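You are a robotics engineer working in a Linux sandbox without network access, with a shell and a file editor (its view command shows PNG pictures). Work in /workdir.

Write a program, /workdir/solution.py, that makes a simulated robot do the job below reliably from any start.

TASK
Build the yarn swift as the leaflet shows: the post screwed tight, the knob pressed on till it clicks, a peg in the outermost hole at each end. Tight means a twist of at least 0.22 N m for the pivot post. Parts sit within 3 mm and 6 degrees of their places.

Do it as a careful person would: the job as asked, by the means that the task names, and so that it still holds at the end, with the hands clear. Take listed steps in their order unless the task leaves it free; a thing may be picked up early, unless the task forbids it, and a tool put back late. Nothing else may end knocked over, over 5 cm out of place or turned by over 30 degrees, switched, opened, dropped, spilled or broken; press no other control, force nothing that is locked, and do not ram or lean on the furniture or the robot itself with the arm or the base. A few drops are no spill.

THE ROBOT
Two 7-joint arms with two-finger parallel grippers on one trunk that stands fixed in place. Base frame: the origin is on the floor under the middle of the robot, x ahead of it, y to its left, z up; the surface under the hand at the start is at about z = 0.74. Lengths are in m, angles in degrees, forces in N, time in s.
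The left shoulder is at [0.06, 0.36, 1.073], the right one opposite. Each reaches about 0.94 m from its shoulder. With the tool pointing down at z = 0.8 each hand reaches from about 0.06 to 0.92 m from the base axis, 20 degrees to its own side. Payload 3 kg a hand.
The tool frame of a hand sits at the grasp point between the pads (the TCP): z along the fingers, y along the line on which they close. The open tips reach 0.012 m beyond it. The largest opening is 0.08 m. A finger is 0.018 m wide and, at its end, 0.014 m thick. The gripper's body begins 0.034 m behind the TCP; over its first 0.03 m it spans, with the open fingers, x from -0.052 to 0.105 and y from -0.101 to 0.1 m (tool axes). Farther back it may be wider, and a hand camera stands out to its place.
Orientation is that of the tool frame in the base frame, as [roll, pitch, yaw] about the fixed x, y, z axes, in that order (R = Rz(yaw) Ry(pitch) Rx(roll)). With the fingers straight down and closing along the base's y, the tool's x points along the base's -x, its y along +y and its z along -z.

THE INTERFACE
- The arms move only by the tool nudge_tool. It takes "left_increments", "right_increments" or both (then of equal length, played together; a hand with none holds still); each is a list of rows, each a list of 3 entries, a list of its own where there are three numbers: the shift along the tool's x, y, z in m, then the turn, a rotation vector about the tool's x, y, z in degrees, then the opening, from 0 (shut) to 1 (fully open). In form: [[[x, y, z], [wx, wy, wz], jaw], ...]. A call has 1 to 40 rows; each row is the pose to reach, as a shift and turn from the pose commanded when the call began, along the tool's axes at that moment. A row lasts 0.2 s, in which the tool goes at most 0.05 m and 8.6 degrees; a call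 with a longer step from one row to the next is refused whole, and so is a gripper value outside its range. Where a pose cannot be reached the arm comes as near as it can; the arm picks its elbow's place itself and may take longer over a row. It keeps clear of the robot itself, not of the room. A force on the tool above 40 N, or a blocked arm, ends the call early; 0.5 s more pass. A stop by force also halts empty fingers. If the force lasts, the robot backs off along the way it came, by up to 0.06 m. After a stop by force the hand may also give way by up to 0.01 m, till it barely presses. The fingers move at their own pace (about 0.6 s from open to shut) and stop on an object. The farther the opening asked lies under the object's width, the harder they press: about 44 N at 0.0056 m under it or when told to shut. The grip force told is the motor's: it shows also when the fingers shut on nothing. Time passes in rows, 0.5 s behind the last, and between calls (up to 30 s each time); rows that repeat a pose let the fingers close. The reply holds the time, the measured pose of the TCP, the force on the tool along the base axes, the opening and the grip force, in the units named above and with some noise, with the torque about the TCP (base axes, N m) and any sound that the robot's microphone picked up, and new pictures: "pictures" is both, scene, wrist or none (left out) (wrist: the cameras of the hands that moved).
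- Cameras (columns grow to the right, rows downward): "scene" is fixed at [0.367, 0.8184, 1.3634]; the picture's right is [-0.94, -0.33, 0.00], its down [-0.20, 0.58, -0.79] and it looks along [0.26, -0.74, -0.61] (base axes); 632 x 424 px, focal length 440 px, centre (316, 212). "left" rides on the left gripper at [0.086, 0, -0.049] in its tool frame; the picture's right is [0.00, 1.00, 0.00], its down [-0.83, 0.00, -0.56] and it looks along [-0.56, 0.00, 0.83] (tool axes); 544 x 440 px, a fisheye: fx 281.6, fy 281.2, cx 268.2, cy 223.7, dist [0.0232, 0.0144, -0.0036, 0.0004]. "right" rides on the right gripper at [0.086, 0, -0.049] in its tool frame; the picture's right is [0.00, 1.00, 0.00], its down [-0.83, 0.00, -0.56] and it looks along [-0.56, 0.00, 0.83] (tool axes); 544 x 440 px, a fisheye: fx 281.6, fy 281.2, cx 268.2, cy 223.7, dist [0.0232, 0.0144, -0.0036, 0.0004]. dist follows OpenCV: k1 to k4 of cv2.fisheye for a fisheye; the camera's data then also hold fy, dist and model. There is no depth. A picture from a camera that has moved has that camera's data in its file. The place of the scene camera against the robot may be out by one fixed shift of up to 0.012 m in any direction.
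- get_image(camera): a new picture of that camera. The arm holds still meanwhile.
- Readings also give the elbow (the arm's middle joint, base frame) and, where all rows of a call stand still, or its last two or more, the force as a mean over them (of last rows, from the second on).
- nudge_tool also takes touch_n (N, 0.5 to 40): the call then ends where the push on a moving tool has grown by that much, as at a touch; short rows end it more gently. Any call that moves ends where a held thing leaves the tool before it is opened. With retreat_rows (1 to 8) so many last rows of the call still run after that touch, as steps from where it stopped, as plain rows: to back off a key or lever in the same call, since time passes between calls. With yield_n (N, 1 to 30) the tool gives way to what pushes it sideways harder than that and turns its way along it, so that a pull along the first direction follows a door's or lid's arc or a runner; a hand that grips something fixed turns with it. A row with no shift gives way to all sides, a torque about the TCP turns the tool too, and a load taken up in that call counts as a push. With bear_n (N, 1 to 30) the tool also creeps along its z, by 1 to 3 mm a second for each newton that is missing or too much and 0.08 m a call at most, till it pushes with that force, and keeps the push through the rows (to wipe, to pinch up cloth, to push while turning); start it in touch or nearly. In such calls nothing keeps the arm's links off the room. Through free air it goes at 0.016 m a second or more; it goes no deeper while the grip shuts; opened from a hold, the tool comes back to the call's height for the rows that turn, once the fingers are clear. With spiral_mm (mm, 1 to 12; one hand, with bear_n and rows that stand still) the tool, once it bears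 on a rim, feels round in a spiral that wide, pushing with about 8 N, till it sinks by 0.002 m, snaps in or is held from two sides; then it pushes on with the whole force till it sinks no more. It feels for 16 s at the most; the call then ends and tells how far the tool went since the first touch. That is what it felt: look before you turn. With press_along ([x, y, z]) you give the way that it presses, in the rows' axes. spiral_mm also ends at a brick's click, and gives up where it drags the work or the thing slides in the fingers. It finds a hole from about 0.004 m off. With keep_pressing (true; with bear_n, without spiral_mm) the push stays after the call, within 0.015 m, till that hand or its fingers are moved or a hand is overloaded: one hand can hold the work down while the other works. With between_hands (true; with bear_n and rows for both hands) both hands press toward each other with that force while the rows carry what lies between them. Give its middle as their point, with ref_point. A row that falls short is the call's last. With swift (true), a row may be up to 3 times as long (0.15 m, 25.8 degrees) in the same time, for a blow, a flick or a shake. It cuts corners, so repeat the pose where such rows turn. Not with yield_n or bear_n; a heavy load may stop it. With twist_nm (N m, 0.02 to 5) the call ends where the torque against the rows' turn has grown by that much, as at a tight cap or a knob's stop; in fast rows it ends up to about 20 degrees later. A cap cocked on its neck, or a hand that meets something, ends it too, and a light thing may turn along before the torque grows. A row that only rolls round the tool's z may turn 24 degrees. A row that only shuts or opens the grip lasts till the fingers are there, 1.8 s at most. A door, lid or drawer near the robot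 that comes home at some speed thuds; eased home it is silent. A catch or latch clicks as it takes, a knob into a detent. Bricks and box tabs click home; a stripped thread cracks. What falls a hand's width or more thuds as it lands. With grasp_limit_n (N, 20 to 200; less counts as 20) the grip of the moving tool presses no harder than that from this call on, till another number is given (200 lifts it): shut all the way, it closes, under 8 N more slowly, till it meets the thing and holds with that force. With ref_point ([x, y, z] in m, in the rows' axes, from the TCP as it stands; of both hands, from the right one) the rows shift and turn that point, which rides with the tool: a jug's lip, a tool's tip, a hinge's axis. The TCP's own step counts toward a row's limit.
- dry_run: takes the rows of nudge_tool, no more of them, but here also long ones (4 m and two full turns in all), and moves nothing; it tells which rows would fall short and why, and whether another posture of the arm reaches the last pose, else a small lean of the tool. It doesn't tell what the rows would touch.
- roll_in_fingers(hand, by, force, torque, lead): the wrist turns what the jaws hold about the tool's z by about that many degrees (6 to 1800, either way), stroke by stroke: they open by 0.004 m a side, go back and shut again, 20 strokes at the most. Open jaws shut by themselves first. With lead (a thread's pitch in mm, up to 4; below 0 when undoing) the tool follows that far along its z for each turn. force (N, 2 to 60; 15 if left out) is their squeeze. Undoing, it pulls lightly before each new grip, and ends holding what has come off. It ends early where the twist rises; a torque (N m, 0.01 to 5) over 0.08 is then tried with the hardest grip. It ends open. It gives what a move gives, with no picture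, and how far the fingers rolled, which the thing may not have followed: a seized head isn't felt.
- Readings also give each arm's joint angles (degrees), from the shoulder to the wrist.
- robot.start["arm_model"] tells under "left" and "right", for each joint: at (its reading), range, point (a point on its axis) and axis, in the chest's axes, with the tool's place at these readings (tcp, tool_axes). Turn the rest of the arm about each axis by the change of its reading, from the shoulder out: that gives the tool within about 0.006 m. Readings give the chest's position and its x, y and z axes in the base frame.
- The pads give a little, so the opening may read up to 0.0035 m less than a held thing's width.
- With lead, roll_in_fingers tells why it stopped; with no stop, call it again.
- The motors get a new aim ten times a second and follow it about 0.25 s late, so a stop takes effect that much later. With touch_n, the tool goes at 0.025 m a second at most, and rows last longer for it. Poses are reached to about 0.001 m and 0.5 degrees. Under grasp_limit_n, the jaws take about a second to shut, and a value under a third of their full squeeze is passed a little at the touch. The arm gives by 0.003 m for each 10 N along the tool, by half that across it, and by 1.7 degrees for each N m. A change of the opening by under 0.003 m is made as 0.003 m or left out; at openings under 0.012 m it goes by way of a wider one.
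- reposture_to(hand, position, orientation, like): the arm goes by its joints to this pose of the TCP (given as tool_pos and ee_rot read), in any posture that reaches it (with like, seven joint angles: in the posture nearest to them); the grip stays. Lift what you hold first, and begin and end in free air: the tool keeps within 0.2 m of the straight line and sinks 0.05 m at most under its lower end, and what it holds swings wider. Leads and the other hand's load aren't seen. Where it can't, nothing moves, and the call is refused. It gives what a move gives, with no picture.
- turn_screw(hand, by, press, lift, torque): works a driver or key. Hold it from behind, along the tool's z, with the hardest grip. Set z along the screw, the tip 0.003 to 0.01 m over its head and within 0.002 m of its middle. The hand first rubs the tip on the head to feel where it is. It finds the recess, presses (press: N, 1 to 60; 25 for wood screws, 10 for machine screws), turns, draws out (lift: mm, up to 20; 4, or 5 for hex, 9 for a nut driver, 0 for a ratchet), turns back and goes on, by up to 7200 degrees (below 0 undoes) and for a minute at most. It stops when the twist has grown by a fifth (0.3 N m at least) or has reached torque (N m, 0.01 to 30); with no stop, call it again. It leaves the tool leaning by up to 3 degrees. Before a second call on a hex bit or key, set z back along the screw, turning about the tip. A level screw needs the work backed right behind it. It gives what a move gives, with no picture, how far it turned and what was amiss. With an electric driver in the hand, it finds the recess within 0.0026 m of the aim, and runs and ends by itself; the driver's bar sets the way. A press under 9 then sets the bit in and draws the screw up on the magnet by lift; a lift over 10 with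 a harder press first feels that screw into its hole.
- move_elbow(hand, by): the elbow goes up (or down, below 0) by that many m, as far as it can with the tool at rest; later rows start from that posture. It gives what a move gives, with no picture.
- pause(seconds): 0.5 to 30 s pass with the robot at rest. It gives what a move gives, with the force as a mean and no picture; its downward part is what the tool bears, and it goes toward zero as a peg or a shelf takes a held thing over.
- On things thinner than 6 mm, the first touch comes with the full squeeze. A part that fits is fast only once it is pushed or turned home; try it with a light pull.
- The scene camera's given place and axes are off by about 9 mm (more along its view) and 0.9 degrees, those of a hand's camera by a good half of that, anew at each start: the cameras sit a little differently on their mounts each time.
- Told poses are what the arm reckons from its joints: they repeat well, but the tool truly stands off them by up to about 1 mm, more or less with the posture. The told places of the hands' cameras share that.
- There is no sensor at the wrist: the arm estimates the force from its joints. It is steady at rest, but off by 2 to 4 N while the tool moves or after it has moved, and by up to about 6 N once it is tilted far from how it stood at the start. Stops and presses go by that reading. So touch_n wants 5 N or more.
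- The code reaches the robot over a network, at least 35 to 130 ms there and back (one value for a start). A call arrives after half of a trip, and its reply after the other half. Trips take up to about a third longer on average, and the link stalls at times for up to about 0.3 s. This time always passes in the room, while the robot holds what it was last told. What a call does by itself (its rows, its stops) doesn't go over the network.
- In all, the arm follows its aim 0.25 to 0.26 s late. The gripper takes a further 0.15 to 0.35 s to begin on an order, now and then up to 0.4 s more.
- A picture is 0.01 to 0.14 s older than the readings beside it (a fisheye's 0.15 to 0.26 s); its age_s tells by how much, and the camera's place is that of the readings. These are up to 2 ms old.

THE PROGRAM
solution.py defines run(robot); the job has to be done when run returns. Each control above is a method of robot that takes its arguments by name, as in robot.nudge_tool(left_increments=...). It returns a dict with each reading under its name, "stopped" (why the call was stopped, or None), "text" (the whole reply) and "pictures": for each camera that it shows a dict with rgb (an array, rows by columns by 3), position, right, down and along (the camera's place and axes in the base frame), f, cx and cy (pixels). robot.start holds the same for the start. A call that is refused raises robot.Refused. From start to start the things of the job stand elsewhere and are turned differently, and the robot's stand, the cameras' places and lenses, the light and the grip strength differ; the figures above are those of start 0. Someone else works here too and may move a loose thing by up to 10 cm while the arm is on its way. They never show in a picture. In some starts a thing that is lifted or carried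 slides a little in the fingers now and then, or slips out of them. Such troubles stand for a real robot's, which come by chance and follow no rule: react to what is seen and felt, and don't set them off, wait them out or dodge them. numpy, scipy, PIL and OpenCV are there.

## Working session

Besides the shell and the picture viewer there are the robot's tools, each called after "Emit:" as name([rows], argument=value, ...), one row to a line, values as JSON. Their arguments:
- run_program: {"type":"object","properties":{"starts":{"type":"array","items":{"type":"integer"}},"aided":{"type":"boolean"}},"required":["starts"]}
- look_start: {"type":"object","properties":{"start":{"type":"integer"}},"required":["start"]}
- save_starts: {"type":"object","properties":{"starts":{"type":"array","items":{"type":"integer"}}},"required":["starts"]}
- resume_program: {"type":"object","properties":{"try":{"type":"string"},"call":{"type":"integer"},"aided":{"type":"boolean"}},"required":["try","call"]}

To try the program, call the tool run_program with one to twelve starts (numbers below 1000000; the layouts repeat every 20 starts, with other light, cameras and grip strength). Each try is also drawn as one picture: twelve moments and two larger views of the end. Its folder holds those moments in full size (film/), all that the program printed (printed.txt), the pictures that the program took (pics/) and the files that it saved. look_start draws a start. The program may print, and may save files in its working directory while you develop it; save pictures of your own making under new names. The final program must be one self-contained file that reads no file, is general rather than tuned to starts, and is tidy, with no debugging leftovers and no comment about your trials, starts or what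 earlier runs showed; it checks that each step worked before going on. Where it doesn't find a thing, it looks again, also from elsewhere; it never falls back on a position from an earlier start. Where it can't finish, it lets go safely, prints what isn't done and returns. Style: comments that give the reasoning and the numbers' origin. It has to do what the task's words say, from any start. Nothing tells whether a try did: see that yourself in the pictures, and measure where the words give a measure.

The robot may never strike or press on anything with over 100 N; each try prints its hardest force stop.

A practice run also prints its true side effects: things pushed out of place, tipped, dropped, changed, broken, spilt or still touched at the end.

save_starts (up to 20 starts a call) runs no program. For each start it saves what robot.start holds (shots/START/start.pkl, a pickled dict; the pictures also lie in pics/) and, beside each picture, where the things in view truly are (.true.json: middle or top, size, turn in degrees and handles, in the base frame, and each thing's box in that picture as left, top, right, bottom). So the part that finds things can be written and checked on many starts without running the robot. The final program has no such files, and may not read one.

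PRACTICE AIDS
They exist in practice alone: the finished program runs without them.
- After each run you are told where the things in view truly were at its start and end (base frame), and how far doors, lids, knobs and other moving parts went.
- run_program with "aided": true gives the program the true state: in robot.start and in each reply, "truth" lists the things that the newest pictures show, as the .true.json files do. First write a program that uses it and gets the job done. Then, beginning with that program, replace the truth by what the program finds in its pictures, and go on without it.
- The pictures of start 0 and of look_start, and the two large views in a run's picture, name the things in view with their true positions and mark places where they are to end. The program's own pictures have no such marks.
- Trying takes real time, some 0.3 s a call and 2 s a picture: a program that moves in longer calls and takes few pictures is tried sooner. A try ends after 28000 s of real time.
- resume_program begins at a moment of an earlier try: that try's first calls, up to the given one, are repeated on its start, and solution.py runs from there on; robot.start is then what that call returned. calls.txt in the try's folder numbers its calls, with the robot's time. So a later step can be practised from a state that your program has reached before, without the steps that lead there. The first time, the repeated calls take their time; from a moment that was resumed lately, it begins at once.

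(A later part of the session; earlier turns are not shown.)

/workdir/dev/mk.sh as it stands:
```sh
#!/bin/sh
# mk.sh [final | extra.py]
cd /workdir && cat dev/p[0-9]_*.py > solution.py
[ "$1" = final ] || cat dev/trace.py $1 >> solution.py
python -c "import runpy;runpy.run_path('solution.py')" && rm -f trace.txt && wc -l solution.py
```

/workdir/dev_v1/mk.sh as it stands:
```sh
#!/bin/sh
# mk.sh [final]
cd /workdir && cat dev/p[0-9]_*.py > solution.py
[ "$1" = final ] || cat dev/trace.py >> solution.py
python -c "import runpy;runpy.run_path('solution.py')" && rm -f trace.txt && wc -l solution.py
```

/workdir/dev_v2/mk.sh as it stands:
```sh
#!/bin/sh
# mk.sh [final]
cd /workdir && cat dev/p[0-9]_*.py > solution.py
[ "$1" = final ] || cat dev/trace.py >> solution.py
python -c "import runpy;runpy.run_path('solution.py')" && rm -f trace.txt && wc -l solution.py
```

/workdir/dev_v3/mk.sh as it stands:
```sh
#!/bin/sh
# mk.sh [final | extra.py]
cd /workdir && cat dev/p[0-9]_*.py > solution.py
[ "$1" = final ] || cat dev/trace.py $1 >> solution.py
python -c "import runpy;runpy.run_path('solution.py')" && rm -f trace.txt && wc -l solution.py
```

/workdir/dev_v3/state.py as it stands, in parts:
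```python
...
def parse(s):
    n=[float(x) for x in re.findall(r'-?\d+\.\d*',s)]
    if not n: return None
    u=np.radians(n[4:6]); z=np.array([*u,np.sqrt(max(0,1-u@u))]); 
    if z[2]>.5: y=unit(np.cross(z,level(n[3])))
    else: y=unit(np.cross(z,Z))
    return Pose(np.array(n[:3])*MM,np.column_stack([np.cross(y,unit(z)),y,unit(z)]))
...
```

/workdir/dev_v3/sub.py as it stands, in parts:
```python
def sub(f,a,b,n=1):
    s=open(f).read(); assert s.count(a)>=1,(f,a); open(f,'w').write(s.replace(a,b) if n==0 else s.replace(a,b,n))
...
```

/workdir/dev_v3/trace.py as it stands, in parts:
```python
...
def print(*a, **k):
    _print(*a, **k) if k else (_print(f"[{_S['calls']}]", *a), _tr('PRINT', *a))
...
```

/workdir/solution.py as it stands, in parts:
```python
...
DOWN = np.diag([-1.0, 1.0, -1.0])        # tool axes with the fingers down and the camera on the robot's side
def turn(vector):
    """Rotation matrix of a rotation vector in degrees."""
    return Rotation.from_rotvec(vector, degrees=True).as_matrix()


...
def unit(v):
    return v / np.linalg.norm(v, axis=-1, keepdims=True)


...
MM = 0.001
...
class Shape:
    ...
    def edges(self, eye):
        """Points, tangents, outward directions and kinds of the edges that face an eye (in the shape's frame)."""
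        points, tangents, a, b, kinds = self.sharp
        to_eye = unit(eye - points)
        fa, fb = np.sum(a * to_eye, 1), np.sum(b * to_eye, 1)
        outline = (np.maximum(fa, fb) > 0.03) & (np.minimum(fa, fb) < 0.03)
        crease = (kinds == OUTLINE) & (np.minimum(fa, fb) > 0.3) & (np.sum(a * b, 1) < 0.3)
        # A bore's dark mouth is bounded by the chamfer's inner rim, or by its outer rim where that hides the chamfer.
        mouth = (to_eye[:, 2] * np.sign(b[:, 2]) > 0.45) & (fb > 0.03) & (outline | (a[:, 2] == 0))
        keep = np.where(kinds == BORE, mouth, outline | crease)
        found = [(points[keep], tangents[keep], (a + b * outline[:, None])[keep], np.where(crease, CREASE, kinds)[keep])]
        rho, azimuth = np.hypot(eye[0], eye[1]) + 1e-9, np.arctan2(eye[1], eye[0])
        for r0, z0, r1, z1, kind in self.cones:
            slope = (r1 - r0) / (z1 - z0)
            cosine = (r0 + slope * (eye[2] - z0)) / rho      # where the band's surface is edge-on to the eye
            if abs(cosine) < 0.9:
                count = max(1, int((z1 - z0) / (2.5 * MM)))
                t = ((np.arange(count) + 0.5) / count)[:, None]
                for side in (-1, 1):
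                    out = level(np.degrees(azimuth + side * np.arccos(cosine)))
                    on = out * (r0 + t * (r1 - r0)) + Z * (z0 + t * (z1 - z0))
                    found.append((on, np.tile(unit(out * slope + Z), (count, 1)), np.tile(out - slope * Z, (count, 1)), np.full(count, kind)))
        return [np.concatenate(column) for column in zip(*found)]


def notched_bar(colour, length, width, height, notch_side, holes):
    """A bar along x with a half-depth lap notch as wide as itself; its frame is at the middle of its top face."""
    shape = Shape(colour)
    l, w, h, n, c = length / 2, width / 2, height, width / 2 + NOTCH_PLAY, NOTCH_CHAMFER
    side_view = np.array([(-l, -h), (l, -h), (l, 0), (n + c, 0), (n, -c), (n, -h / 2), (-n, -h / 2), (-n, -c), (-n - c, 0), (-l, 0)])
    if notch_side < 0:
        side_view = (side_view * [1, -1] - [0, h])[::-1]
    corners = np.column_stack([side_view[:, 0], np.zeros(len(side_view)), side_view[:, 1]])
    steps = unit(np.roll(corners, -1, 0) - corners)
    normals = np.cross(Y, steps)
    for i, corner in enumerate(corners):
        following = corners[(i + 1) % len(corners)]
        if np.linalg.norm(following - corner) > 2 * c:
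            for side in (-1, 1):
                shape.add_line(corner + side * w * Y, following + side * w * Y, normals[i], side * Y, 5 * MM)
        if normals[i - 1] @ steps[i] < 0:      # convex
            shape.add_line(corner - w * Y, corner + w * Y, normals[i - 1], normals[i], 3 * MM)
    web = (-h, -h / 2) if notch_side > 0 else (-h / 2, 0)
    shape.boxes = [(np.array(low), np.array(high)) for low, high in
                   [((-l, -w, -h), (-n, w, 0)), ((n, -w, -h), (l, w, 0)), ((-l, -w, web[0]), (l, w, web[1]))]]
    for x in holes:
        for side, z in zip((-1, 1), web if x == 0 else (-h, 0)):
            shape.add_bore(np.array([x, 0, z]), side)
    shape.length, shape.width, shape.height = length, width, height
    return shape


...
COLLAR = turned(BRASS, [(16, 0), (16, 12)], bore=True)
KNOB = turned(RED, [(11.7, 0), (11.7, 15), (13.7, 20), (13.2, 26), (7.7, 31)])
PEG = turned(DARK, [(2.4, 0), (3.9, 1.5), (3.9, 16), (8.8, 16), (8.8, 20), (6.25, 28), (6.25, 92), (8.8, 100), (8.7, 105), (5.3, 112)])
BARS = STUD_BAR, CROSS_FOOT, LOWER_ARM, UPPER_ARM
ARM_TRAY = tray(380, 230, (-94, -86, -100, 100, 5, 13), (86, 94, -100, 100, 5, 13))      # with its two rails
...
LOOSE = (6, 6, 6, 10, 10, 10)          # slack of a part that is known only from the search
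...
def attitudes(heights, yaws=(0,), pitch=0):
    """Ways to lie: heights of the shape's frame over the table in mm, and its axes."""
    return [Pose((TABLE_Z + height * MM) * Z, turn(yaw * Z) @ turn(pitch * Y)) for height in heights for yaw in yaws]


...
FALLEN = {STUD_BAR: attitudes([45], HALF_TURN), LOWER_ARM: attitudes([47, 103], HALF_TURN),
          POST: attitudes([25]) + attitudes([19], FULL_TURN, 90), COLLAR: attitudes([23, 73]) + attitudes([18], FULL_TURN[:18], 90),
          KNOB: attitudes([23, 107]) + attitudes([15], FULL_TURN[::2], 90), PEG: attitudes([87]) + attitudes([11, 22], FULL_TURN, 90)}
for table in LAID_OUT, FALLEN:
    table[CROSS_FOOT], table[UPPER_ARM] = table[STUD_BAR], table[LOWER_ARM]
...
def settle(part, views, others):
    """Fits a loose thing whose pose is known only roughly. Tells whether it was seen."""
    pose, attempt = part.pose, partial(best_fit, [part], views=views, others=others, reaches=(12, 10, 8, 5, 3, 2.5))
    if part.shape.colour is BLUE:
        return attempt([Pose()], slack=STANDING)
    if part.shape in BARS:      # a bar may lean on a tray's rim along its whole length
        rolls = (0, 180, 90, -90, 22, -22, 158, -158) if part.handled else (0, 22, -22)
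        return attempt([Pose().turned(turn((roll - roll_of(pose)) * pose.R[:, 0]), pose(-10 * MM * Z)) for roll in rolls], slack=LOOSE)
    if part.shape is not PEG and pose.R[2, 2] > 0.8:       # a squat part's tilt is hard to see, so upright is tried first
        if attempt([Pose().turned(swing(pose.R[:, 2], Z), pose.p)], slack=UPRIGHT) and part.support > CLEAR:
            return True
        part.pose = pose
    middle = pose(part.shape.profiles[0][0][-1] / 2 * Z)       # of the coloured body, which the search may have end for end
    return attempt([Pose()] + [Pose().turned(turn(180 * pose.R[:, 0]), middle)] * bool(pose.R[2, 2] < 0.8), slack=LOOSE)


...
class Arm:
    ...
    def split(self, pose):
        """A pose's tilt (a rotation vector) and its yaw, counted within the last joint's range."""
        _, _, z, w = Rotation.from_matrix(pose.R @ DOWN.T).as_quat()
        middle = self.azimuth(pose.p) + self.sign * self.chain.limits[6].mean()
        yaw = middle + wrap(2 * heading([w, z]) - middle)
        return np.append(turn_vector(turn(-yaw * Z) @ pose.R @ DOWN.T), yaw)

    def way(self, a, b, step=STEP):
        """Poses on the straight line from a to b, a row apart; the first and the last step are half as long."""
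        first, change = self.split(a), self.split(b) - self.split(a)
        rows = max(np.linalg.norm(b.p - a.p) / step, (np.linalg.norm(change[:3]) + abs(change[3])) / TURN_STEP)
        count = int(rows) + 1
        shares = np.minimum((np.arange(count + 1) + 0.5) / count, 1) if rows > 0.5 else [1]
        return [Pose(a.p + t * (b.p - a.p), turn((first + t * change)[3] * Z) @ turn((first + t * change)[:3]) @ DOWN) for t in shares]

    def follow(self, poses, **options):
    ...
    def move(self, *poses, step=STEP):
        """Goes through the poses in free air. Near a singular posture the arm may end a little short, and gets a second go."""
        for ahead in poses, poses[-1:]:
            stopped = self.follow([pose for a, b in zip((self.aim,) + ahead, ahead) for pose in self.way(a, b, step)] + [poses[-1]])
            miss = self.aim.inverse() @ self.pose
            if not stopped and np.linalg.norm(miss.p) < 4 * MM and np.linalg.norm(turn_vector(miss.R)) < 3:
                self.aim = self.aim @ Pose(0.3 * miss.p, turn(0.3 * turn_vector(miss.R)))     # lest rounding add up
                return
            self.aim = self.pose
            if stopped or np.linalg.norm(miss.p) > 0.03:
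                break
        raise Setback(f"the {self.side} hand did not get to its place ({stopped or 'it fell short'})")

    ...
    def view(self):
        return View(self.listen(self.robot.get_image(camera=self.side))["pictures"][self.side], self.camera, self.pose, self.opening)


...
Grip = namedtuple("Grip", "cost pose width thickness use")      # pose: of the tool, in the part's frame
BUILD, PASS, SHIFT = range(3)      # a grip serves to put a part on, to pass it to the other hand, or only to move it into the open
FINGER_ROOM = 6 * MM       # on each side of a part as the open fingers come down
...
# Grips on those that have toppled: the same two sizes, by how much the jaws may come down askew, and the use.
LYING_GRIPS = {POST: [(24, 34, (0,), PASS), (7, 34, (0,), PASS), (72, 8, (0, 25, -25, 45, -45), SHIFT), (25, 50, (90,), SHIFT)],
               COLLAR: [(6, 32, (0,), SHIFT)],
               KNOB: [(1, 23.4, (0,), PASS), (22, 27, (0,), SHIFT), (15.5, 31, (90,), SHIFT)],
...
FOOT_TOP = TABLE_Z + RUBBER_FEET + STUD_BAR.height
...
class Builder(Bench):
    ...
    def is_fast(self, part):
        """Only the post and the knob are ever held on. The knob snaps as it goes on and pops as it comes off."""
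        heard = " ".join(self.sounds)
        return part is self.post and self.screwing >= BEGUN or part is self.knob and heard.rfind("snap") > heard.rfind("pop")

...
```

```bash
cd /workdir && cat dev/p7_job.py
```

```text
# ----------------------------------------------------------------------------- the swift

FOOT_TOP = TABLE_Z + RUBBER_FEET + STUD_BAR.height
PITCH = 1.25 * MM          # an M8 thread
THREAD = 4 * PITCH         # the post stands this high on the stud before it is turned
AXLE = 8 * MM
TIGHT = 0.22               # N m, as the task says
DRAG = 0.15                # N m: the friction of a post that is pressed down and still runs free
BEGUN, SEATED, TIGHTENED = 1, 2, 3
STROKE, SHORT_STROKE = 150, 30       # degrees that the wrist can turn at a time with the hand upright, and leaning
RESTS = {STUD_BAR: 23 * MM, CROSS_FOOT: 23 * MM, LOWER_ARM: 31 * MM, UPPER_ARM: 31 * MM,       # over the table, as laid out
         POST: 5 * MM, COLLAR: 5 * MM, KNOB: 5 * MM, PEG: 7 * MM}
SPINNING = LOWER_ARM, UPPER_ARM, PEG
# Where each part sits, counted from the top of the foot, and how far above that it first meets the stud, axle or hole.
SEATS = {STUD_BAR: flat((0, 0, 0)), CROSS_FOOT: flat((0, 0, 0), 90), POST: flat(THREAD * Z), COLLAR: flat(50 * MM * Z),
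         LOWER_ARM: flat(80 * MM * Z), UPPER_ARM: flat(80 * MM * Z, 90), KNOB: flat(81.5 * MM * Z)}
PEG_SEATS = [flat(ARM_HOLES[-1] * level(yaw) + 64 * MM * Z) for yaw in (0, 90, 180, 270)]
ENTRY = {CROSS_FOOT: 24 * MM, POST: 14 * MM - THREAD, COLLAR: 44 * MM, LOWER_ARM: 32 * MM, UPPER_ARM: 23 * MM,
         KNOB: 12.5 * MM, PEG: 16 * MM}


class Builder(Bench):
    def __init__(self, robot):
        self.stud_bar, self.cross_foot = Part(STUD_BAR, name="studded bar"), Part(CROSS_FOOT, name="cross foot")
        self.lower_arm, self.upper_arm = Part(LOWER_ARM, name="lower arm"), Part(UPPER_ARM, name="upper arm")
        self.post, self.collar, self.knob = Part(POST, name="post"), Part(COLLAR, name="collar"), Part(KNOB, name="knob")
        self.pegs = [Part(PEG, name="peg") for _ in PEG_SEATS]
        self.leaflet = Part(LEAFLET)
        super().__init__(robot, [self.stud_bar, self.cross_foot, self.upper_arm, self.lower_arm, self.knob, self.post,
                                 self.collar, Part(PEG_TRAY), *self.pegs, Part(ARM_TRAY), self.leaflet])
        self.built = {}        # the parts that are in place, with their seats
        self.centre, self.foot_yaw, self.arm_yaw = None, 0.0, 0.0
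        self.screwing = 0      # how far the post has got: see BEGUN
        self.approved = False  # whether the finished swift has been looked over

    # ---- knowing where things are

    def place(self, shape, seat):
        return flat(self.centre, self.arm_yaw if shape in SPINNING else self.foot_yaw) @ seat

    def arrange(self, centre):
        """Stands the model of what is built upright at that point."""
        self.centre = np.array([centre[0], centre[1], FOOT_TOP])
        if self.lower_arm not in self.built:
            self.arm_yaw = self.foot_yaw
        for part, seat in self.built.items():
            part.pose = self.place(part.shape, seat)

    def track_foot(self, views, moves=(Pose(),)):
        foot = [part for part in self.built if part.shape not in SPINNING]
        if not best_fit(foot, moves, views, STANDING, self.present(), frame=Pose(self.centre)):
            raise Setback("the foot is not where it was")
        self.foot_yaw = heading(self.stud_bar.pose.R[:, 0])
        self.arrange(self.stud_bar.pose.p)

    def track_arms(self, views, yaws=(0,)):
        top = [part for part in self.built if part.shape not in (STUD_BAR, CROSS_FOOT)]
        moves = [Pose().turned(turn(yaw * Z), self.centre) for yaw in yaws]
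        if not best_fit(top, moves, views, (2, 2, 0.3, 0.2, 0.2, 4), self.present(), frame=Pose(self.lower_arm.pose.p)):
            raise Setback("the arms are not where they were")
        self.arm_yaw = heading(self.lower_arm.pose.R[:, 0])
        self.arrange(self.lower_arm.pose.p)

    def track(self, views):
        """Brings up to date what the next part goes on: the foot stands loose, and the arms spin."""
        if self.lower_arm in self.built:
            self.track_arms(views, (0, 4, -4))
        else:
            self.track_foot(views)

    def overview(self, attempt):
        """Views of the whole table; each new attempt takes them from other places and directions."""
        views, (nearer, yaw) = [], ((0, 0), (0.02, 25), (0.04, -25))[attempt % 3]
        for arm in self.arms:
            arm.width = FULL_OPENING
            for x, y in (0.72, 0.06), (0.45, 0.22), (0.72, 0.42), (0.46, 0.56):
                self.travel(arm, Pose([x - nearer, arm.sign * y, OVERVIEW_Z], tool_axes(yaw, -12)))
                views.append(arm.view())
        return views

    def identify(self, views, afresh=True):
        """Finds everything; unless `afresh`, only what is no longer where it was."""
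        search = Search(views)
        self.table = cv2.distanceTransform(search.table, cv2.DIST_L2, 5) * CELL
        self.leaflet.pose = next((pose for _, pose in search.candidates(LEAFLET_FOOT, attitudes([0], range(-60, 61, 3)), 1)), None)
        if self.cross_foot in self.built:
            self.find_swift(search)
        else:
            self.built = {}        # till they are joined, the two foot bars have to be told apart again
        lost = {thing: thing.pose for thing in self.things if thing not in self.built and thing is not self.leaflet}
        for thing in lost:
            thing.pose = None

        def still_there(thing):
            trial = thing.at(lost[thing])
            return trial.pose if trial.pose and settle(trial, views, search.known) and trial.support > CLEAR else None

        # A part that is stuck half way on is in no pose that the search knows, so its last pose is tried in any case.
        for way in (search.find, still_there) if afresh else (still_there, search.find):
            for thing in [thing for thing in lost if not thing.pose]:
                thing.pose = way(thing)
                if thing.pose:
                    search.know(thing)
        for twins in (self.stud_bar, self.cross_foot), (self.lower_arm, self.upper_arm):
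            if views[0].camera.calibrated and all(part in lost and part.pose for part in twins):
                search.tell_apart(*twins)

    def find_swift(self, search):
        """Finds what is built, and strikes off what sat loosely on top and is gone."""
        # A cross looks much the same after a quarter turn, so the least turn is taken.
        places = [flat(pose.p, self.foot_yaw + wrap(heading(pose.R[:, 0]) - self.foot_yaw, 90)).at_height(FOOT_TOP)
                  for _, pose in search.candidates(STUD_BAR, LAID_OUT[STUD_BAR], 3)]
        with suppress(Setback):
            self.track_foot(search.views, [Pose()] + [place @ self.stud_bar.pose.inverse() for place in places])
        if min(self.stud_bar.support, self.cross_foot.support) < SEEN:
            if self.screwing:
                raise Setback("the foot was not found")
            self.built = {}
        if self.lower_arm in self.built:
            with suppress(Setback):
                self.track_arms(search.views, sorted(range(-180, 180, 6), key=abs))
        for part in [part for part in self.built if part.shape is not PEG][-1:] + self.pegs:
            if part in self.built and part.support < SEEN and not self.is_fast(part):
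                del self.built[part]
        for part in self.built:
            search.know(part)

    def survey(self, attempt):
        """Every second attempt distrusts what was known."""
        views = self.overview(attempt)
        self.identify(views, afresh=attempt % 2 == 0)
        if not views[0].camera.calibrated:
            self.calibrate(views)

    def calibrate(self, views):
        """A camera may sit a centimetre off its stated place. Views of the same parts from several sides show how."""
        def found():
            parts = [part for part in self.present() if part.shape in RESTS]
            if len(parts) < 7:       # of eleven
                for arm in self.arms:
                    arm.camera = Camera()
                raise Setback("too few of the parts were found")
            return parts

        for arm in self.arms:
            for y in 0, 0.35:
                target = min((part.pose.p for part in found()), key=lambda p: np.hypot(p[0] - 0.5, p[1] - arm.sign * y))
                views += self.look(arm, target, [60 * arm.sign], 65) + self.look(arm, target, [0], 52, 0.16)
                views += self.look(arm, target, [-70 * arm.sign])
        for reaches in (14, 14, 10, 6, 4, 3), (5, 4, 3, 2.5):
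            for arm in self.arms:
                fit(found(), [view for view in views if view.camera is arm.camera], LOOSE, reaches=reaches, camera=arm.camera)
                # The views fix the camera's height least well; the things' known heights over the table do that.
                best = sorted(found(), key=lambda part: -part.support)[:7]
                too_high = np.median([part.pose.p[2] - TABLE_Z - RESTS[part.shape] for part in best])
                arm.camera.mount = arm.camera.mount.shifted(np.clip(too_high, -0.01, 0.01) * FINGERS_IN_CAMERA)
                arm.camera.calibrated = True
            self.identify(views)

    def need(self, *parts):
        for part in parts:
            if not part.pose:
                raise Setback(f"the {part.name} was not found")

    # ---- the steps

    def suits(self, site):
        """Whether the swift can be built there: in easy reach of both hands, and with room for feet, arms and fingers."""
        reach = max(arm.distance(site.p) for arm in self.arms)
        feet = variants(STUD_BAR, site)[:1] + [site @ SEATS[CROSS_FOOT]]
        cloud = self.cloud(self.stud_bar, self.cross_foot, self.post)
        return (reach < 0.72        # a leaning hand reaches 0.885 m, and the farthest peg is 0.165 m beyond the post
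                and all(self.on_table(foot(STUD_BAR.skin[::7]), 0.01) and gap(CROSS_FOOT.boxes, foot, cloud) > 0.012
                        and gap(LOWER_ARM.boxes, foot @ SEATS[LOWER_ARM], cloud) > 0.025 for foot in feet))

    def make_foot(self):
        self.need(self.stud_bar, self.cross_foot)
        bar = self.stud_bar
        crossed = np.linalg.norm(bar.pose.p - self.cross_foot.pose.p) < 0.03
        if not crossed and not self.suits(flat(bar.pose.p, heading(bar.pose.R[:, 0]))):
            site = next((spot for spot in self.free_spots(bar)
                         if all(self.suits(spot.shifted(4 * MM * d)) for d in (X, -X, Y, -Y))), None)
            if site:
                self.set_down(self.pick(bar, site), [site])
        self.built = {bar: SEATS[STUD_BAR]}
        self.foot_yaw = heading(bar.pose.R[:, 0])
        self.arrange(bar.pose.p)
        self.add(self.cross_foot)

    def sits(self, part, seat, views):
        """Whether the views show the part in its seat, well within the 3 mm and 6 degrees allowed."""
        self.track(views)
        goal = self.place(part.shape, seat)
        seen = part.at(goal)
        fit([seen], views, (2, 2, 2, 3, 3, 3), self.present(part))
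        off = goal.inverse() @ seen.pose
        return seen.support > 0.6 and np.linalg.norm(off.p) < 2.5 * MM and angle_between(off.R[:, 2], Z) < 4.5

    def confirm(self, arm, part, seat, views=()):
        """The same, with a close look from two sides where the views leave a doubt."""
        with suppress(Setback):
            if views and self.sits(part, seat, views):
                return True
        return self.sits(part, seat, self.look(arm, self.place(part.shape, seat).p, (-45, 45), 45))

    def add(self, part, seat=None):
        """Puts a part in its seat, unless it is there already, and checks that it sits."""
        seat = seat or SEATS[part.shape]
        self.need(part)
        goal = self.place(part.shape, seat)
        if not (np.linalg.norm(part.pose.p - goal.p) < 6 * MM and self.confirm(self.nearest_arm(goal.p), part, seat)):
            arm = self.pick(part, goal)
            if part is self.knob:
                self.sounds.clear()
            self.insert(arm, seat)
            self.let_go(arm)
            if not self.confirm(arm, part, seat, [arm.view()]):
                raise Setback(f"the {part.name} does not sit")
        self.built[part] = seat
        self.arrange(self.centre)

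    def line_up(self, arm, seat, above, aside=0.0):
        """Holds the part over its seat and looks at both, so that the camera's errors cancel. Gives the hand's final pose."""
        def hand():
            tool = self.hand_for(arm, self.place(arm.held.shape, seat))
            if not tool:
                raise Setback(f"the {arm.held.name} cannot be put on as it is held")
            return tool

        tool = hand()
        self.travel(arm, tool.raised(ENTRY[arm.held.shape] + above).shifted(aside * tool.R[:, 1]))
        view = arm.view()
        self.check_grip(arm, view)
        self.track([view])
        return hand()

    def insert(self, arm, seat):
        part, entry = arm.held, ENTRY[arm.held.shape]
        for feel in 0 * X, X, -X, Y, -Y:        # the chamfers catch 2.5 mm; if the part does not go on, try that much aside
            tool = self.line_up(arm, seat, 0.025, 0.04 if part.shape in BARS else 0)      # a bar hides what is under it
            tool = tool.shifted(2 * MM * feel)
            arm.move(tool.at_height(max(arm.aim.p[2], tool.p[2] + entry + 0.02)), tool.raised(entry + 3 * MM), step=0.012)
            if part.shape is PEG:      # a push on an arm's end levers the knob off, so the peg falls its last 4 mm
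                home = self.sink(arm, tool.raised(4 * MM), give=1.5 * MM) < 2 * MM
            else:
                home = self.sink(arm, tool.raised(-MM)) < 5 * MM
            if home:
                return
            arm.move(tool.raised(entry + 0.02), step=6 * MM)
        raise Setback(f"the {part.name} would not go on")

    def post_hand(self, height, lean, sweep, *touched):
        """The arm and pose (from the post's foot) with the least strain all through a clockwise turn by `sweep`."""
        cloud, foot = self.cloud(self.post, *touched), flat(self.post.pose.p)
        yaws = range(-180, 180, 15)
        options = []
        for arm in self.arms:
            strains = [strain(arm, foot @ Pose(height * Z, tool_axes(yaw, lean)), POST.width + 2 * FINGER_ROOM, cloud) for yaw in yaws]
            options += [(max(strains[i - k] for k in range(sweep // 15 + 1)), arm, yaw) for i, yaw in enumerate(yaws)]
        cost, arm, yaw = min(options, key=lambda option: option[0])
        if cost == np.inf:
            raise Setback("no hand can get at the post")
        return arm, Pose(height * Z, tool_axes(yaw, lean))

    def reach_post(self, arm, grip, width):
        arm.width = width + 2 * FINGER_ROOM
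        self.travel(arm, grip.shifted(self.post.pose.p + HOVER * Z))
        self.track([arm.view()])
        self.reach_down(arm, grip.shifted(self.post.pose.p))

    def post_rise(self, arm):
        """How high the post stands over the foot, seen from low down."""
        views = self.look(arm, self.centre + 0.03 * Z, (-40, 40), 35, 0.2)
        self.track_foot(views)
        fit([self.stud_bar, self.cross_foot], views, (1, 1, 2, 0.3, 0.3, 1), self.present(), frame=Pose(self.centre))
        if fit([self.post], views, (1, 1, 4, 1, 1, 1), self.present()) < SEEN:
            raise Setback("the post does not show on the foot")
        rise = self.post.pose.p[2] - self.stud_bar.pose.p[2]
        self.built[self.post] = flat(np.clip(rise, 0, THREAD) * Z)
        self.arrange(self.centre)
        return rise

    def hold_post(self, arm, thickness, press):
        """Grips the post and bears down on it, about 2 N for each mm, as the loose foot would spin with it otherwise."""
        arm.jaws(0)
        if abs(arm.opening - thickness) > 4 * MM:
            raise Setback("the fingers missed the post")
        arm.follow([arm.aim.raised(-press * share) for share in (1 / 3, 2 / 3, 1)])

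    def turn_post(self, arm, sweep, rows):
        """Clockwise, as seen from above."""
        stopped = arm.follow([arm.aim.turned(turn(-sweep * (k + 1) / rows * Z), arm.aim.p) for k in range(rows)])
        if stopped:
            raise Setback(f"the {arm.side} hand was stopped ({stopped})")

    def run_post_down(self):
        """Spins the post down by its axle. That slips in the fingers once the post is seated, so a stroke too many does no harm."""
        for _ in range(3):
            arm, grip = self.post_hand(70 * MM, 0, STROKE)
            self.reach_post(arm, grip, AXLE)
            start = arm.aim
            for _ in range(int(self.built[self.post].p[2] / PITCH * 360 / STROKE) + 3):
                arm.move(start)
                self.hold_post(arm, AXLE, 4.5 * MM)
                self.screwing = BEGUN
                self.turn_post(arm, STROKE, 20)
                self.release(arm)
            self.let_go(arm)
            if self.post_rise(arm) < 0.9 * MM:
                self.screwing = SEATED
                return
        raise Setback("the post does not go down")

    def wrench(self, arm, press):
        """One short stroke at the post's wood, which ends early at twice the twist asked for. Tells whether it is tight."""
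        self.hold_post(arm, POST.width, press)
        twists = [0.0] * 8       # a single reading scatters by 0.08 N m, so means are taken
        for _ in range(15):
            self.turn_post(arm, SHORT_STROKE / 15, 2)
            twists.append(arm.wind_up - DRAG)
            if np.mean(twists[-3:]) > 2 * TIGHT:
                break
        self.release(arm)
        return np.mean(twists[-3:]) > 2 * TIGHT or np.mean(twists[-8:]) > TIGHT       # a weak grip slips before the end

    def tighten_post(self):
        """The thin axle would slip in the fingers, so a leaning hand takes the wood."""
        for stroke in range(14):       # a little over a turn
            arm, grip = self.post_hand(32 * MM, -45, SHORT_STROKE)
            self.reach_post(arm, grip, POST.width)
            tight = self.wrench(arm, min(7 + stroke / 2, 9) * MM)
            self.let_go(arm)
            if tight:
                if self.post_rise(arm) > 1.5 * MM:
                    raise Setback("the post is tight but not down")
                self.screwing, self.built[self.post] = TIGHTENED, flat((0, 0, 0))
                return self.arrange(self.centre)
        raise Setback("the post does not get tight")

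    def press_knob(self):
        """With the shut fingertips, under which the knob can stand straight; between the pads it would swivel and jam."""
        arm, touch = self.post_hand(SEATS[KNOB].p[2] + KNOB.height + TIP, 0, 0, self.knob)
        self.travel(arm, touch.shifted(self.centre + 0.04 * Z))
        if not self.sits(self.knob, SEATS[KNOB], [arm.view()]):
            raise Setback("the knob is not on the axle")
        arm.jaws(0)
        arm.move(touch.shifted(self.centre + 4 * MM * Z), step=8 * MM)
        before = arm.force
        while not self.is_fast(self.knob) and np.linalg.norm(arm.force - before) < 31 and arm.aim.p[2] > FOOT_TOP + touch.p[2] - 0.02:
            arm.follow([arm.aim.raised(-2 * MM)] * 2)       # about 5 N a step; push fits take up to 25 N, and 40 N stop the arm
        arm.move(arm.aim.raised(HOVER), step=8 * MM)
        if not self.is_fast(self.knob):
            raise Setback("the knob did not click")

    def is_fast(self, part):
        """Only the post and the knob are ever held on. The knob snaps as it goes on and pops as it comes off."""
        heard = " ".join(self.sounds)
        return part is self.post and self.screwing >= BEGUN or part is self.knob and heard.rfind("snap") > heard.rfind("pop")

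    def add_peg(self):
        """The farthest free hole first, so that the hand need not reach over pegs."""
        loose = [peg for peg in self.pegs if peg not in self.built and peg.pose]
        if not loose:
            raise Setback("no loose peg was found")
        free = [seat for seat in PEG_SEATS if seat not in self.built.values()]
        for peg, seat in product(loose, free):
            if np.linalg.norm(peg.pose.p - self.place(PEG, seat).p) < 0.025:       # left there by the last attempt
                return self.add(peg, seat)
        seat = max(free, key=lambda seat: self.nearest_arm(loose[0].pose.p).distance(self.place(PEG, seat).p))
        return self.add(min(loose, key=lambda peg: self.choose_grip(peg, self.place(PEG, seat))[0]), seat)

    def look_over(self):
        """What sits loosely may have been disturbed since it was put on."""
        views = self.look(self.nearest_arm(self.centre), self.knob.pose.p, (-50, 50), 50, 0.3)
        for part in [self.knob] + self.pegs:
            if not self.confirm(self.nearest_arm(part.pose.p), part, self.built[part], views):
                if not self.is_fast(part):
                    del self.built[part]
                raise Setback(f"the {part.name} does not sit")
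        self.approved = True

    # ---- the job

    def steps_left(self):
        """The leaflet's steps in their order, without those that are done."""
        steps = [("crossing the foot bars", self.make_foot, self.cross_foot in self.built),
                 ("standing the post on the stud", partial(self.add, self.post), self.post in self.built),
                 ("screwing the post down", self.run_post_down, self.screwing >= SEATED),
                 ("tightening the post", self.tighten_post, self.screwing >= TIGHTENED)]
        steps += [(f"putting on the {part.name}", partial(self.add, part), part in self.built)
                  for part in (self.collar, self.lower_arm, self.upper_arm, self.knob)]
        steps += [("pressing the knob on", self.press_knob, self.is_fast(self.knob))]
        steps += [("putting in a peg", self.add_peg, peg in self.built) for peg in self.pegs]
        steps += [("looking the swift over", self.look_over, self.approved)]
        return [(name, step) for name, step, done in steps if not done]

    def free_hands(self):
        """After a setback: puts down what is still held and backs off."""
        for arm in self.arms:
            low = arm.aim.p[2] < OVERVIEW_Z - HOVER
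            if arm.held:
                arm.jaws(0)
            if arm.held and arm.opening > 2 * MM:
                if low:
                    arm.move(arm.aim.raised(0.05), step=0.01)
                else:
                    self.travel(arm, Pose(MEETING, DOWN))
                self.set_aside(arm)
            elif low:
                with suppress(Setback):      # at the end of its reach the hand cannot go straight up all the way
                    self.let_go(arm)
            arm.held = None

    def build(self):
        """After each setback it looks at the whole table again. It gives up after six in a row, or twenty in all."""
        in_a_row = in_all = 0
        while self.steps_left() and in_a_row < 6 and in_all < 20:
            name = self.steps_left()[0][0]
            try:
                if in_a_row or self.table is None:
                    self.free_hands()
                    self.survey(in_a_row)
                name, step = self.steps_left()[0]
                step()
                in_a_row = 0
            except (Setback, self.robot.Refused) as trouble:
                print(f"{name}: {trouble}")
                in_a_row, in_all = in_a_row + 1, in_all + 1
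                for arm in self.arms:
                    arm.setbacks.append(arm.pose)


def run(robot):
    builder = Builder(robot)
    builder.build()
    undone = [name for name, _ in builder.steps_left()]
    try:
        builder.free_hands()
        for arm in builder.arms:
            builder.park(arm)
    except (Setback, robot.Refused) as trouble:
        print(f"clearing the hands: {trouble}")
    print("Not done: " + "; ".join(undone) if undone else "The swift is built.")
```

```bash
cd /workdir && cp solution.py /tmp/before_wrap.py && cat dev/sub.py && cat > /tmp/wrap.py <<'EOF'
exec(open('dev/sub.py').read())
sub(S,"""found.append((on, np.tile(unit(out * slope + Z), (count, 1)), np.tile(out - slope * Z, (count, 1)), np.full(count, kind)))""",
"""found.append((on, np.tile(unit(out * slope + Z), (count, 1)),
                                  np.tile(out - slope * Z, (count, 1)), np.full(count, kind)))""")
sub(S,"""(n, -c), (n, -h / 2), (-n, -h / 2), (-n, -c), (-n - c, 0), (-l, 0)])""",
"""(n, -c), (n, -h / 2),
                          (-n, -h / 2), (-n, -c), (-n - c, 0), (-l, 0)])""")
sub(S,"""(8.8, 20), (6.25, 28), (6.25, 92), (8.8, 100), (8.7, 105), (5.3, 112)])""",
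"""(8.8, 20), (6.25, 28),
                    (6.25, 92), (8.8, 100), (8.7, 105), (5.3, 112)])""")
sub(D,"""FULL_TURN, 90), COLLAR: attitudes([23, 73])""","""FULL_TURN, 90),
          COLLAR: attitudes([23, 73])""")
sub(D,"""FULL_TURN[::2], 90), PEG: attitudes([87])""","""FULL_TURN[::2], 90),
          PEG: attitudes([87])""")
sub(D,"""pose(-10 * MM * Z)) for roll in rolls], slack=LOOSE)""","""pose(-10 * MM * Z))
                        for roll in rolls], slack=LOOSE)""")
sub(A,"""turn((first + t * change)[:3]) @ DOWN) for t in shares]""","""turn((first + t * change)[:3]) @ DOWN)
                for t in shares]""")
sub(A,"""zip((self.aim,) + ahead, ahead) for pose in self.way(a, b, step)] + [poses[-1]])""","""zip((self.aim,) + ahead, ahead)
                                   for pose in self.way(a, b, step)] + [poses[-1]])""")
sub(A,"""["pictures"][self.side], self.camera, self.pose, self.opening)""","""["pictures"][self.side],
                    self.camera, self.pose, self.opening)""")
sub(B,"""BUILD, PASS, SHIFT = range(3)      # a grip serves to put a part on, to pass it to the other hand, or only to move it into the open""",
"""BUILD, PASS, SHIFT = range(3)      # uses of a grip: to put a part on, pass it to the other hand, or only move it into the open""")
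sub(B,"""(7, 34, (0,), PASS), (72, 8, (0, 25, -25, 45, -45), SHIFT), (25, 50, (90,), SHIFT)],""","""(7, 34, (0,), PASS), (72, 8, (0, 25, -25, 45, -45), SHIFT),
                      (25, 50, (90,), SHIFT)],""") if False else None
EOF
awk 'length>130 {print FILENAME": "FNR": "$0}' dev/p6*.py dev/p7*.py
```

```text
def sub(f,a,b,n=1):
    s=open(f).read(); assert s.count(a)>=1,(f,a); open(f,'w').write(s.replace(a,b) if n==0 else s.replace(a,b,n))
def cut(f,a,b,new):
    s=open(f).read(); i=s.index(a); j=s.index(b,i) if b else len(s); open(f,'w').write(s[:i]+new+s[j:])
G,S,F,D,A,B,J=['/workdir/dev/'+n for n in 'p1_geom.py p2_shapes.py p3_fit.py p4_find.py p5_arm.py p6_bench.py p7_job.py'.split()]
TR='/workdir/dev/trace.py'
dev/p6_bench.py: 6: BUILD, PASS, SHIFT = range(3)      # a grip serves to put a part on, to pass it to the other hand, or only to move it into the open
dev/p6_bench.py: 52:         for yaw, side, offset, lean, depth in product((0, 180), sides, (beside, 52, 72, 100), (0, 8, -12, -25), (5, 3, 0, -3, -6, -8.5)):
dev/p6_bench.py: 93:             for short in (18,) if thickness > 40 else (0, 3, 5, 7, 9.5):       # at the post's shoulder a finger stays over the axle
dev/p6_bench.py: 95:                 yield Grip(cost, Pose((height * Z + short * level(up + roll)) * MM, axes), across * MM + 2 * FINGER_ROOM, thickness * MM, use)
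dev/p6_bench.py: 120:     return max(0, 18 - ease) / 4 + max(0, 4 - room / MM) * 0.6 + abs(arm.split(tool)[3] - arm.split(arm.aim)[3]) / 150 + 2 * failed
dev/p6_bench.py: 302:         """Passes a part that lay on its side or back to the other hand, which takes it from its top. Gives the hand that has it."""
dev/p7_job.py: 87:         self.leaflet.pose = next((pose for _, pose in search.candidates(LEAFLET_FOOT, attitudes([0], range(-60, 61, 3)), 1)), None)
dev/p7_job.py: 260:             strains = [strain(arm, foot @ Pose(height * Z, tool_axes(yaw, lean)), POST.width + 2 * FINGER_ROOM, cloud) for yaw in yaws]
dev/p7_job.py: 299:         """Spins the post down by its axle. That slips in the fingers once the post is seated, so a stroke too many does no harm."""
dev/p7_job.py: 351:         while not self.is_fast(self.knob) and np.linalg.norm(arm.force - before) < 31 and arm.aim.p[2] > FOOT_TOP + touch.p[2] - 0.02:
```

```bash
cd /workdir && sed -i '$ d' /tmp/wrap.py && sed -i '$ d' /tmp/wrap.py && cat >> /tmp/wrap.py <<'EOF'
sub(B,"""(0, 8, -12, -25), (5, 3, 0, -3, -6, -8.5)):""","""(0, 8, -12, -25),
                                                      (5, 3, 0, -3, -6, -8.5)):""")
sub(B,"""            for short in (18,) if thickness > 40 else (0, 3, 5, 7, 9.5):       # at the post's shoulder a finger stays over the axle""",
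"""            # At the post's shoulder a finger has to stay over the axle.
            for short in (18,) if thickness > 40 else (0, 3, 5, 7, 9.5):""")
sub(B,"""* MM, axes), across * MM + 2 * FINGER_ROOM, thickness * MM, use)""","""* MM, axes),
                           across * MM + 2 * FINGER_ROOM, thickness * MM, use)""")
sub(B,"""    return max(0, 18 - ease) / 4 + max(0, 4 - room / MM) * 0.6 + abs(arm.split(tool)[3] - arm.split(arm.aim)[3]) / 150 + 2 * failed""",
"""    return (max(0, 18 - ease) / 4 + max(0, 4 - room / MM) * 0.6
            + abs(arm.split(tool)[3] - arm.split(arm.aim)[3]) / 150 + 2 * failed)""")
sub(B,"""Passes a part that lay on its side or back to the other hand, which takes it from its top. Gives the hand that has it.""",
"""Passes a toppled part to the other hand, which takes it from its top. Gives the hand that has it.""")
sub(J,"""attitudes([0], range(-60, 61, 3)), 1)), None)""","""attitudes([0], range(-60, 61, 3)), 1)),
                                 None)""")
sub(J,"""POST.width + 2 * FINGER_ROOM, cloud) for yaw in yaws]""","""POST.width + 2 * FINGER_ROOM, cloud)
                       for yaw in yaws]""")
sub(J,"""Spins the post down by its axle. That slips in the fingers once the post is seated, so a stroke too many does no harm.""",
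"""Spins the post down by its axle, which slips in the fingers once it is seated: a stroke too many does no harm.""")
sub(J,"""        while not self.is_fast(self.knob) and np.linalg.norm(arm.force - before) < 31 and arm.aim.p[2] > FOOT_TOP + touch.p[2] - 0.02:""",
"""        while (not self.is_fast(self.knob) and np.linalg.norm(arm.force - before) < 31
               and arm.aim.p[2] > FOOT_TOP + touch.p[2] - 0.02):""")
EOF
python /tmp/wrap.py && dev/mk.sh final && awk 'length>130' solution.py | wc -l && python - <<'EOF'
import ast
def norm(f):
    t=ast.parse(open(f).read())
    for n in ast.walk(t):
        if isinstance(n,(ast.FunctionDef,ast.ClassDef,ast.Module)) and ast.get_docstring(n): n.body[0].value.value=''
    return ast.dump(t)
print("same code:",norm('/tmp/before_wrap.py')==norm('/workdir/solution.py'))
EOF
grep -n -i -E "truth|open\(|pickle|trace|debug|start [0-9]" solution.py; cp -r dev dev_v4; md5sum solution.py
```

```text
1700 solution.py
0
same code: True
974:    failed = sum(np.linalg.norm(tool.p - pose.p) < 0.12 and np.trace(tool.R.T @ pose.R) > 2.6 for pose in arm.setbacks)
5023234a4ca815cae2a4a459070210ae  solution.py
```

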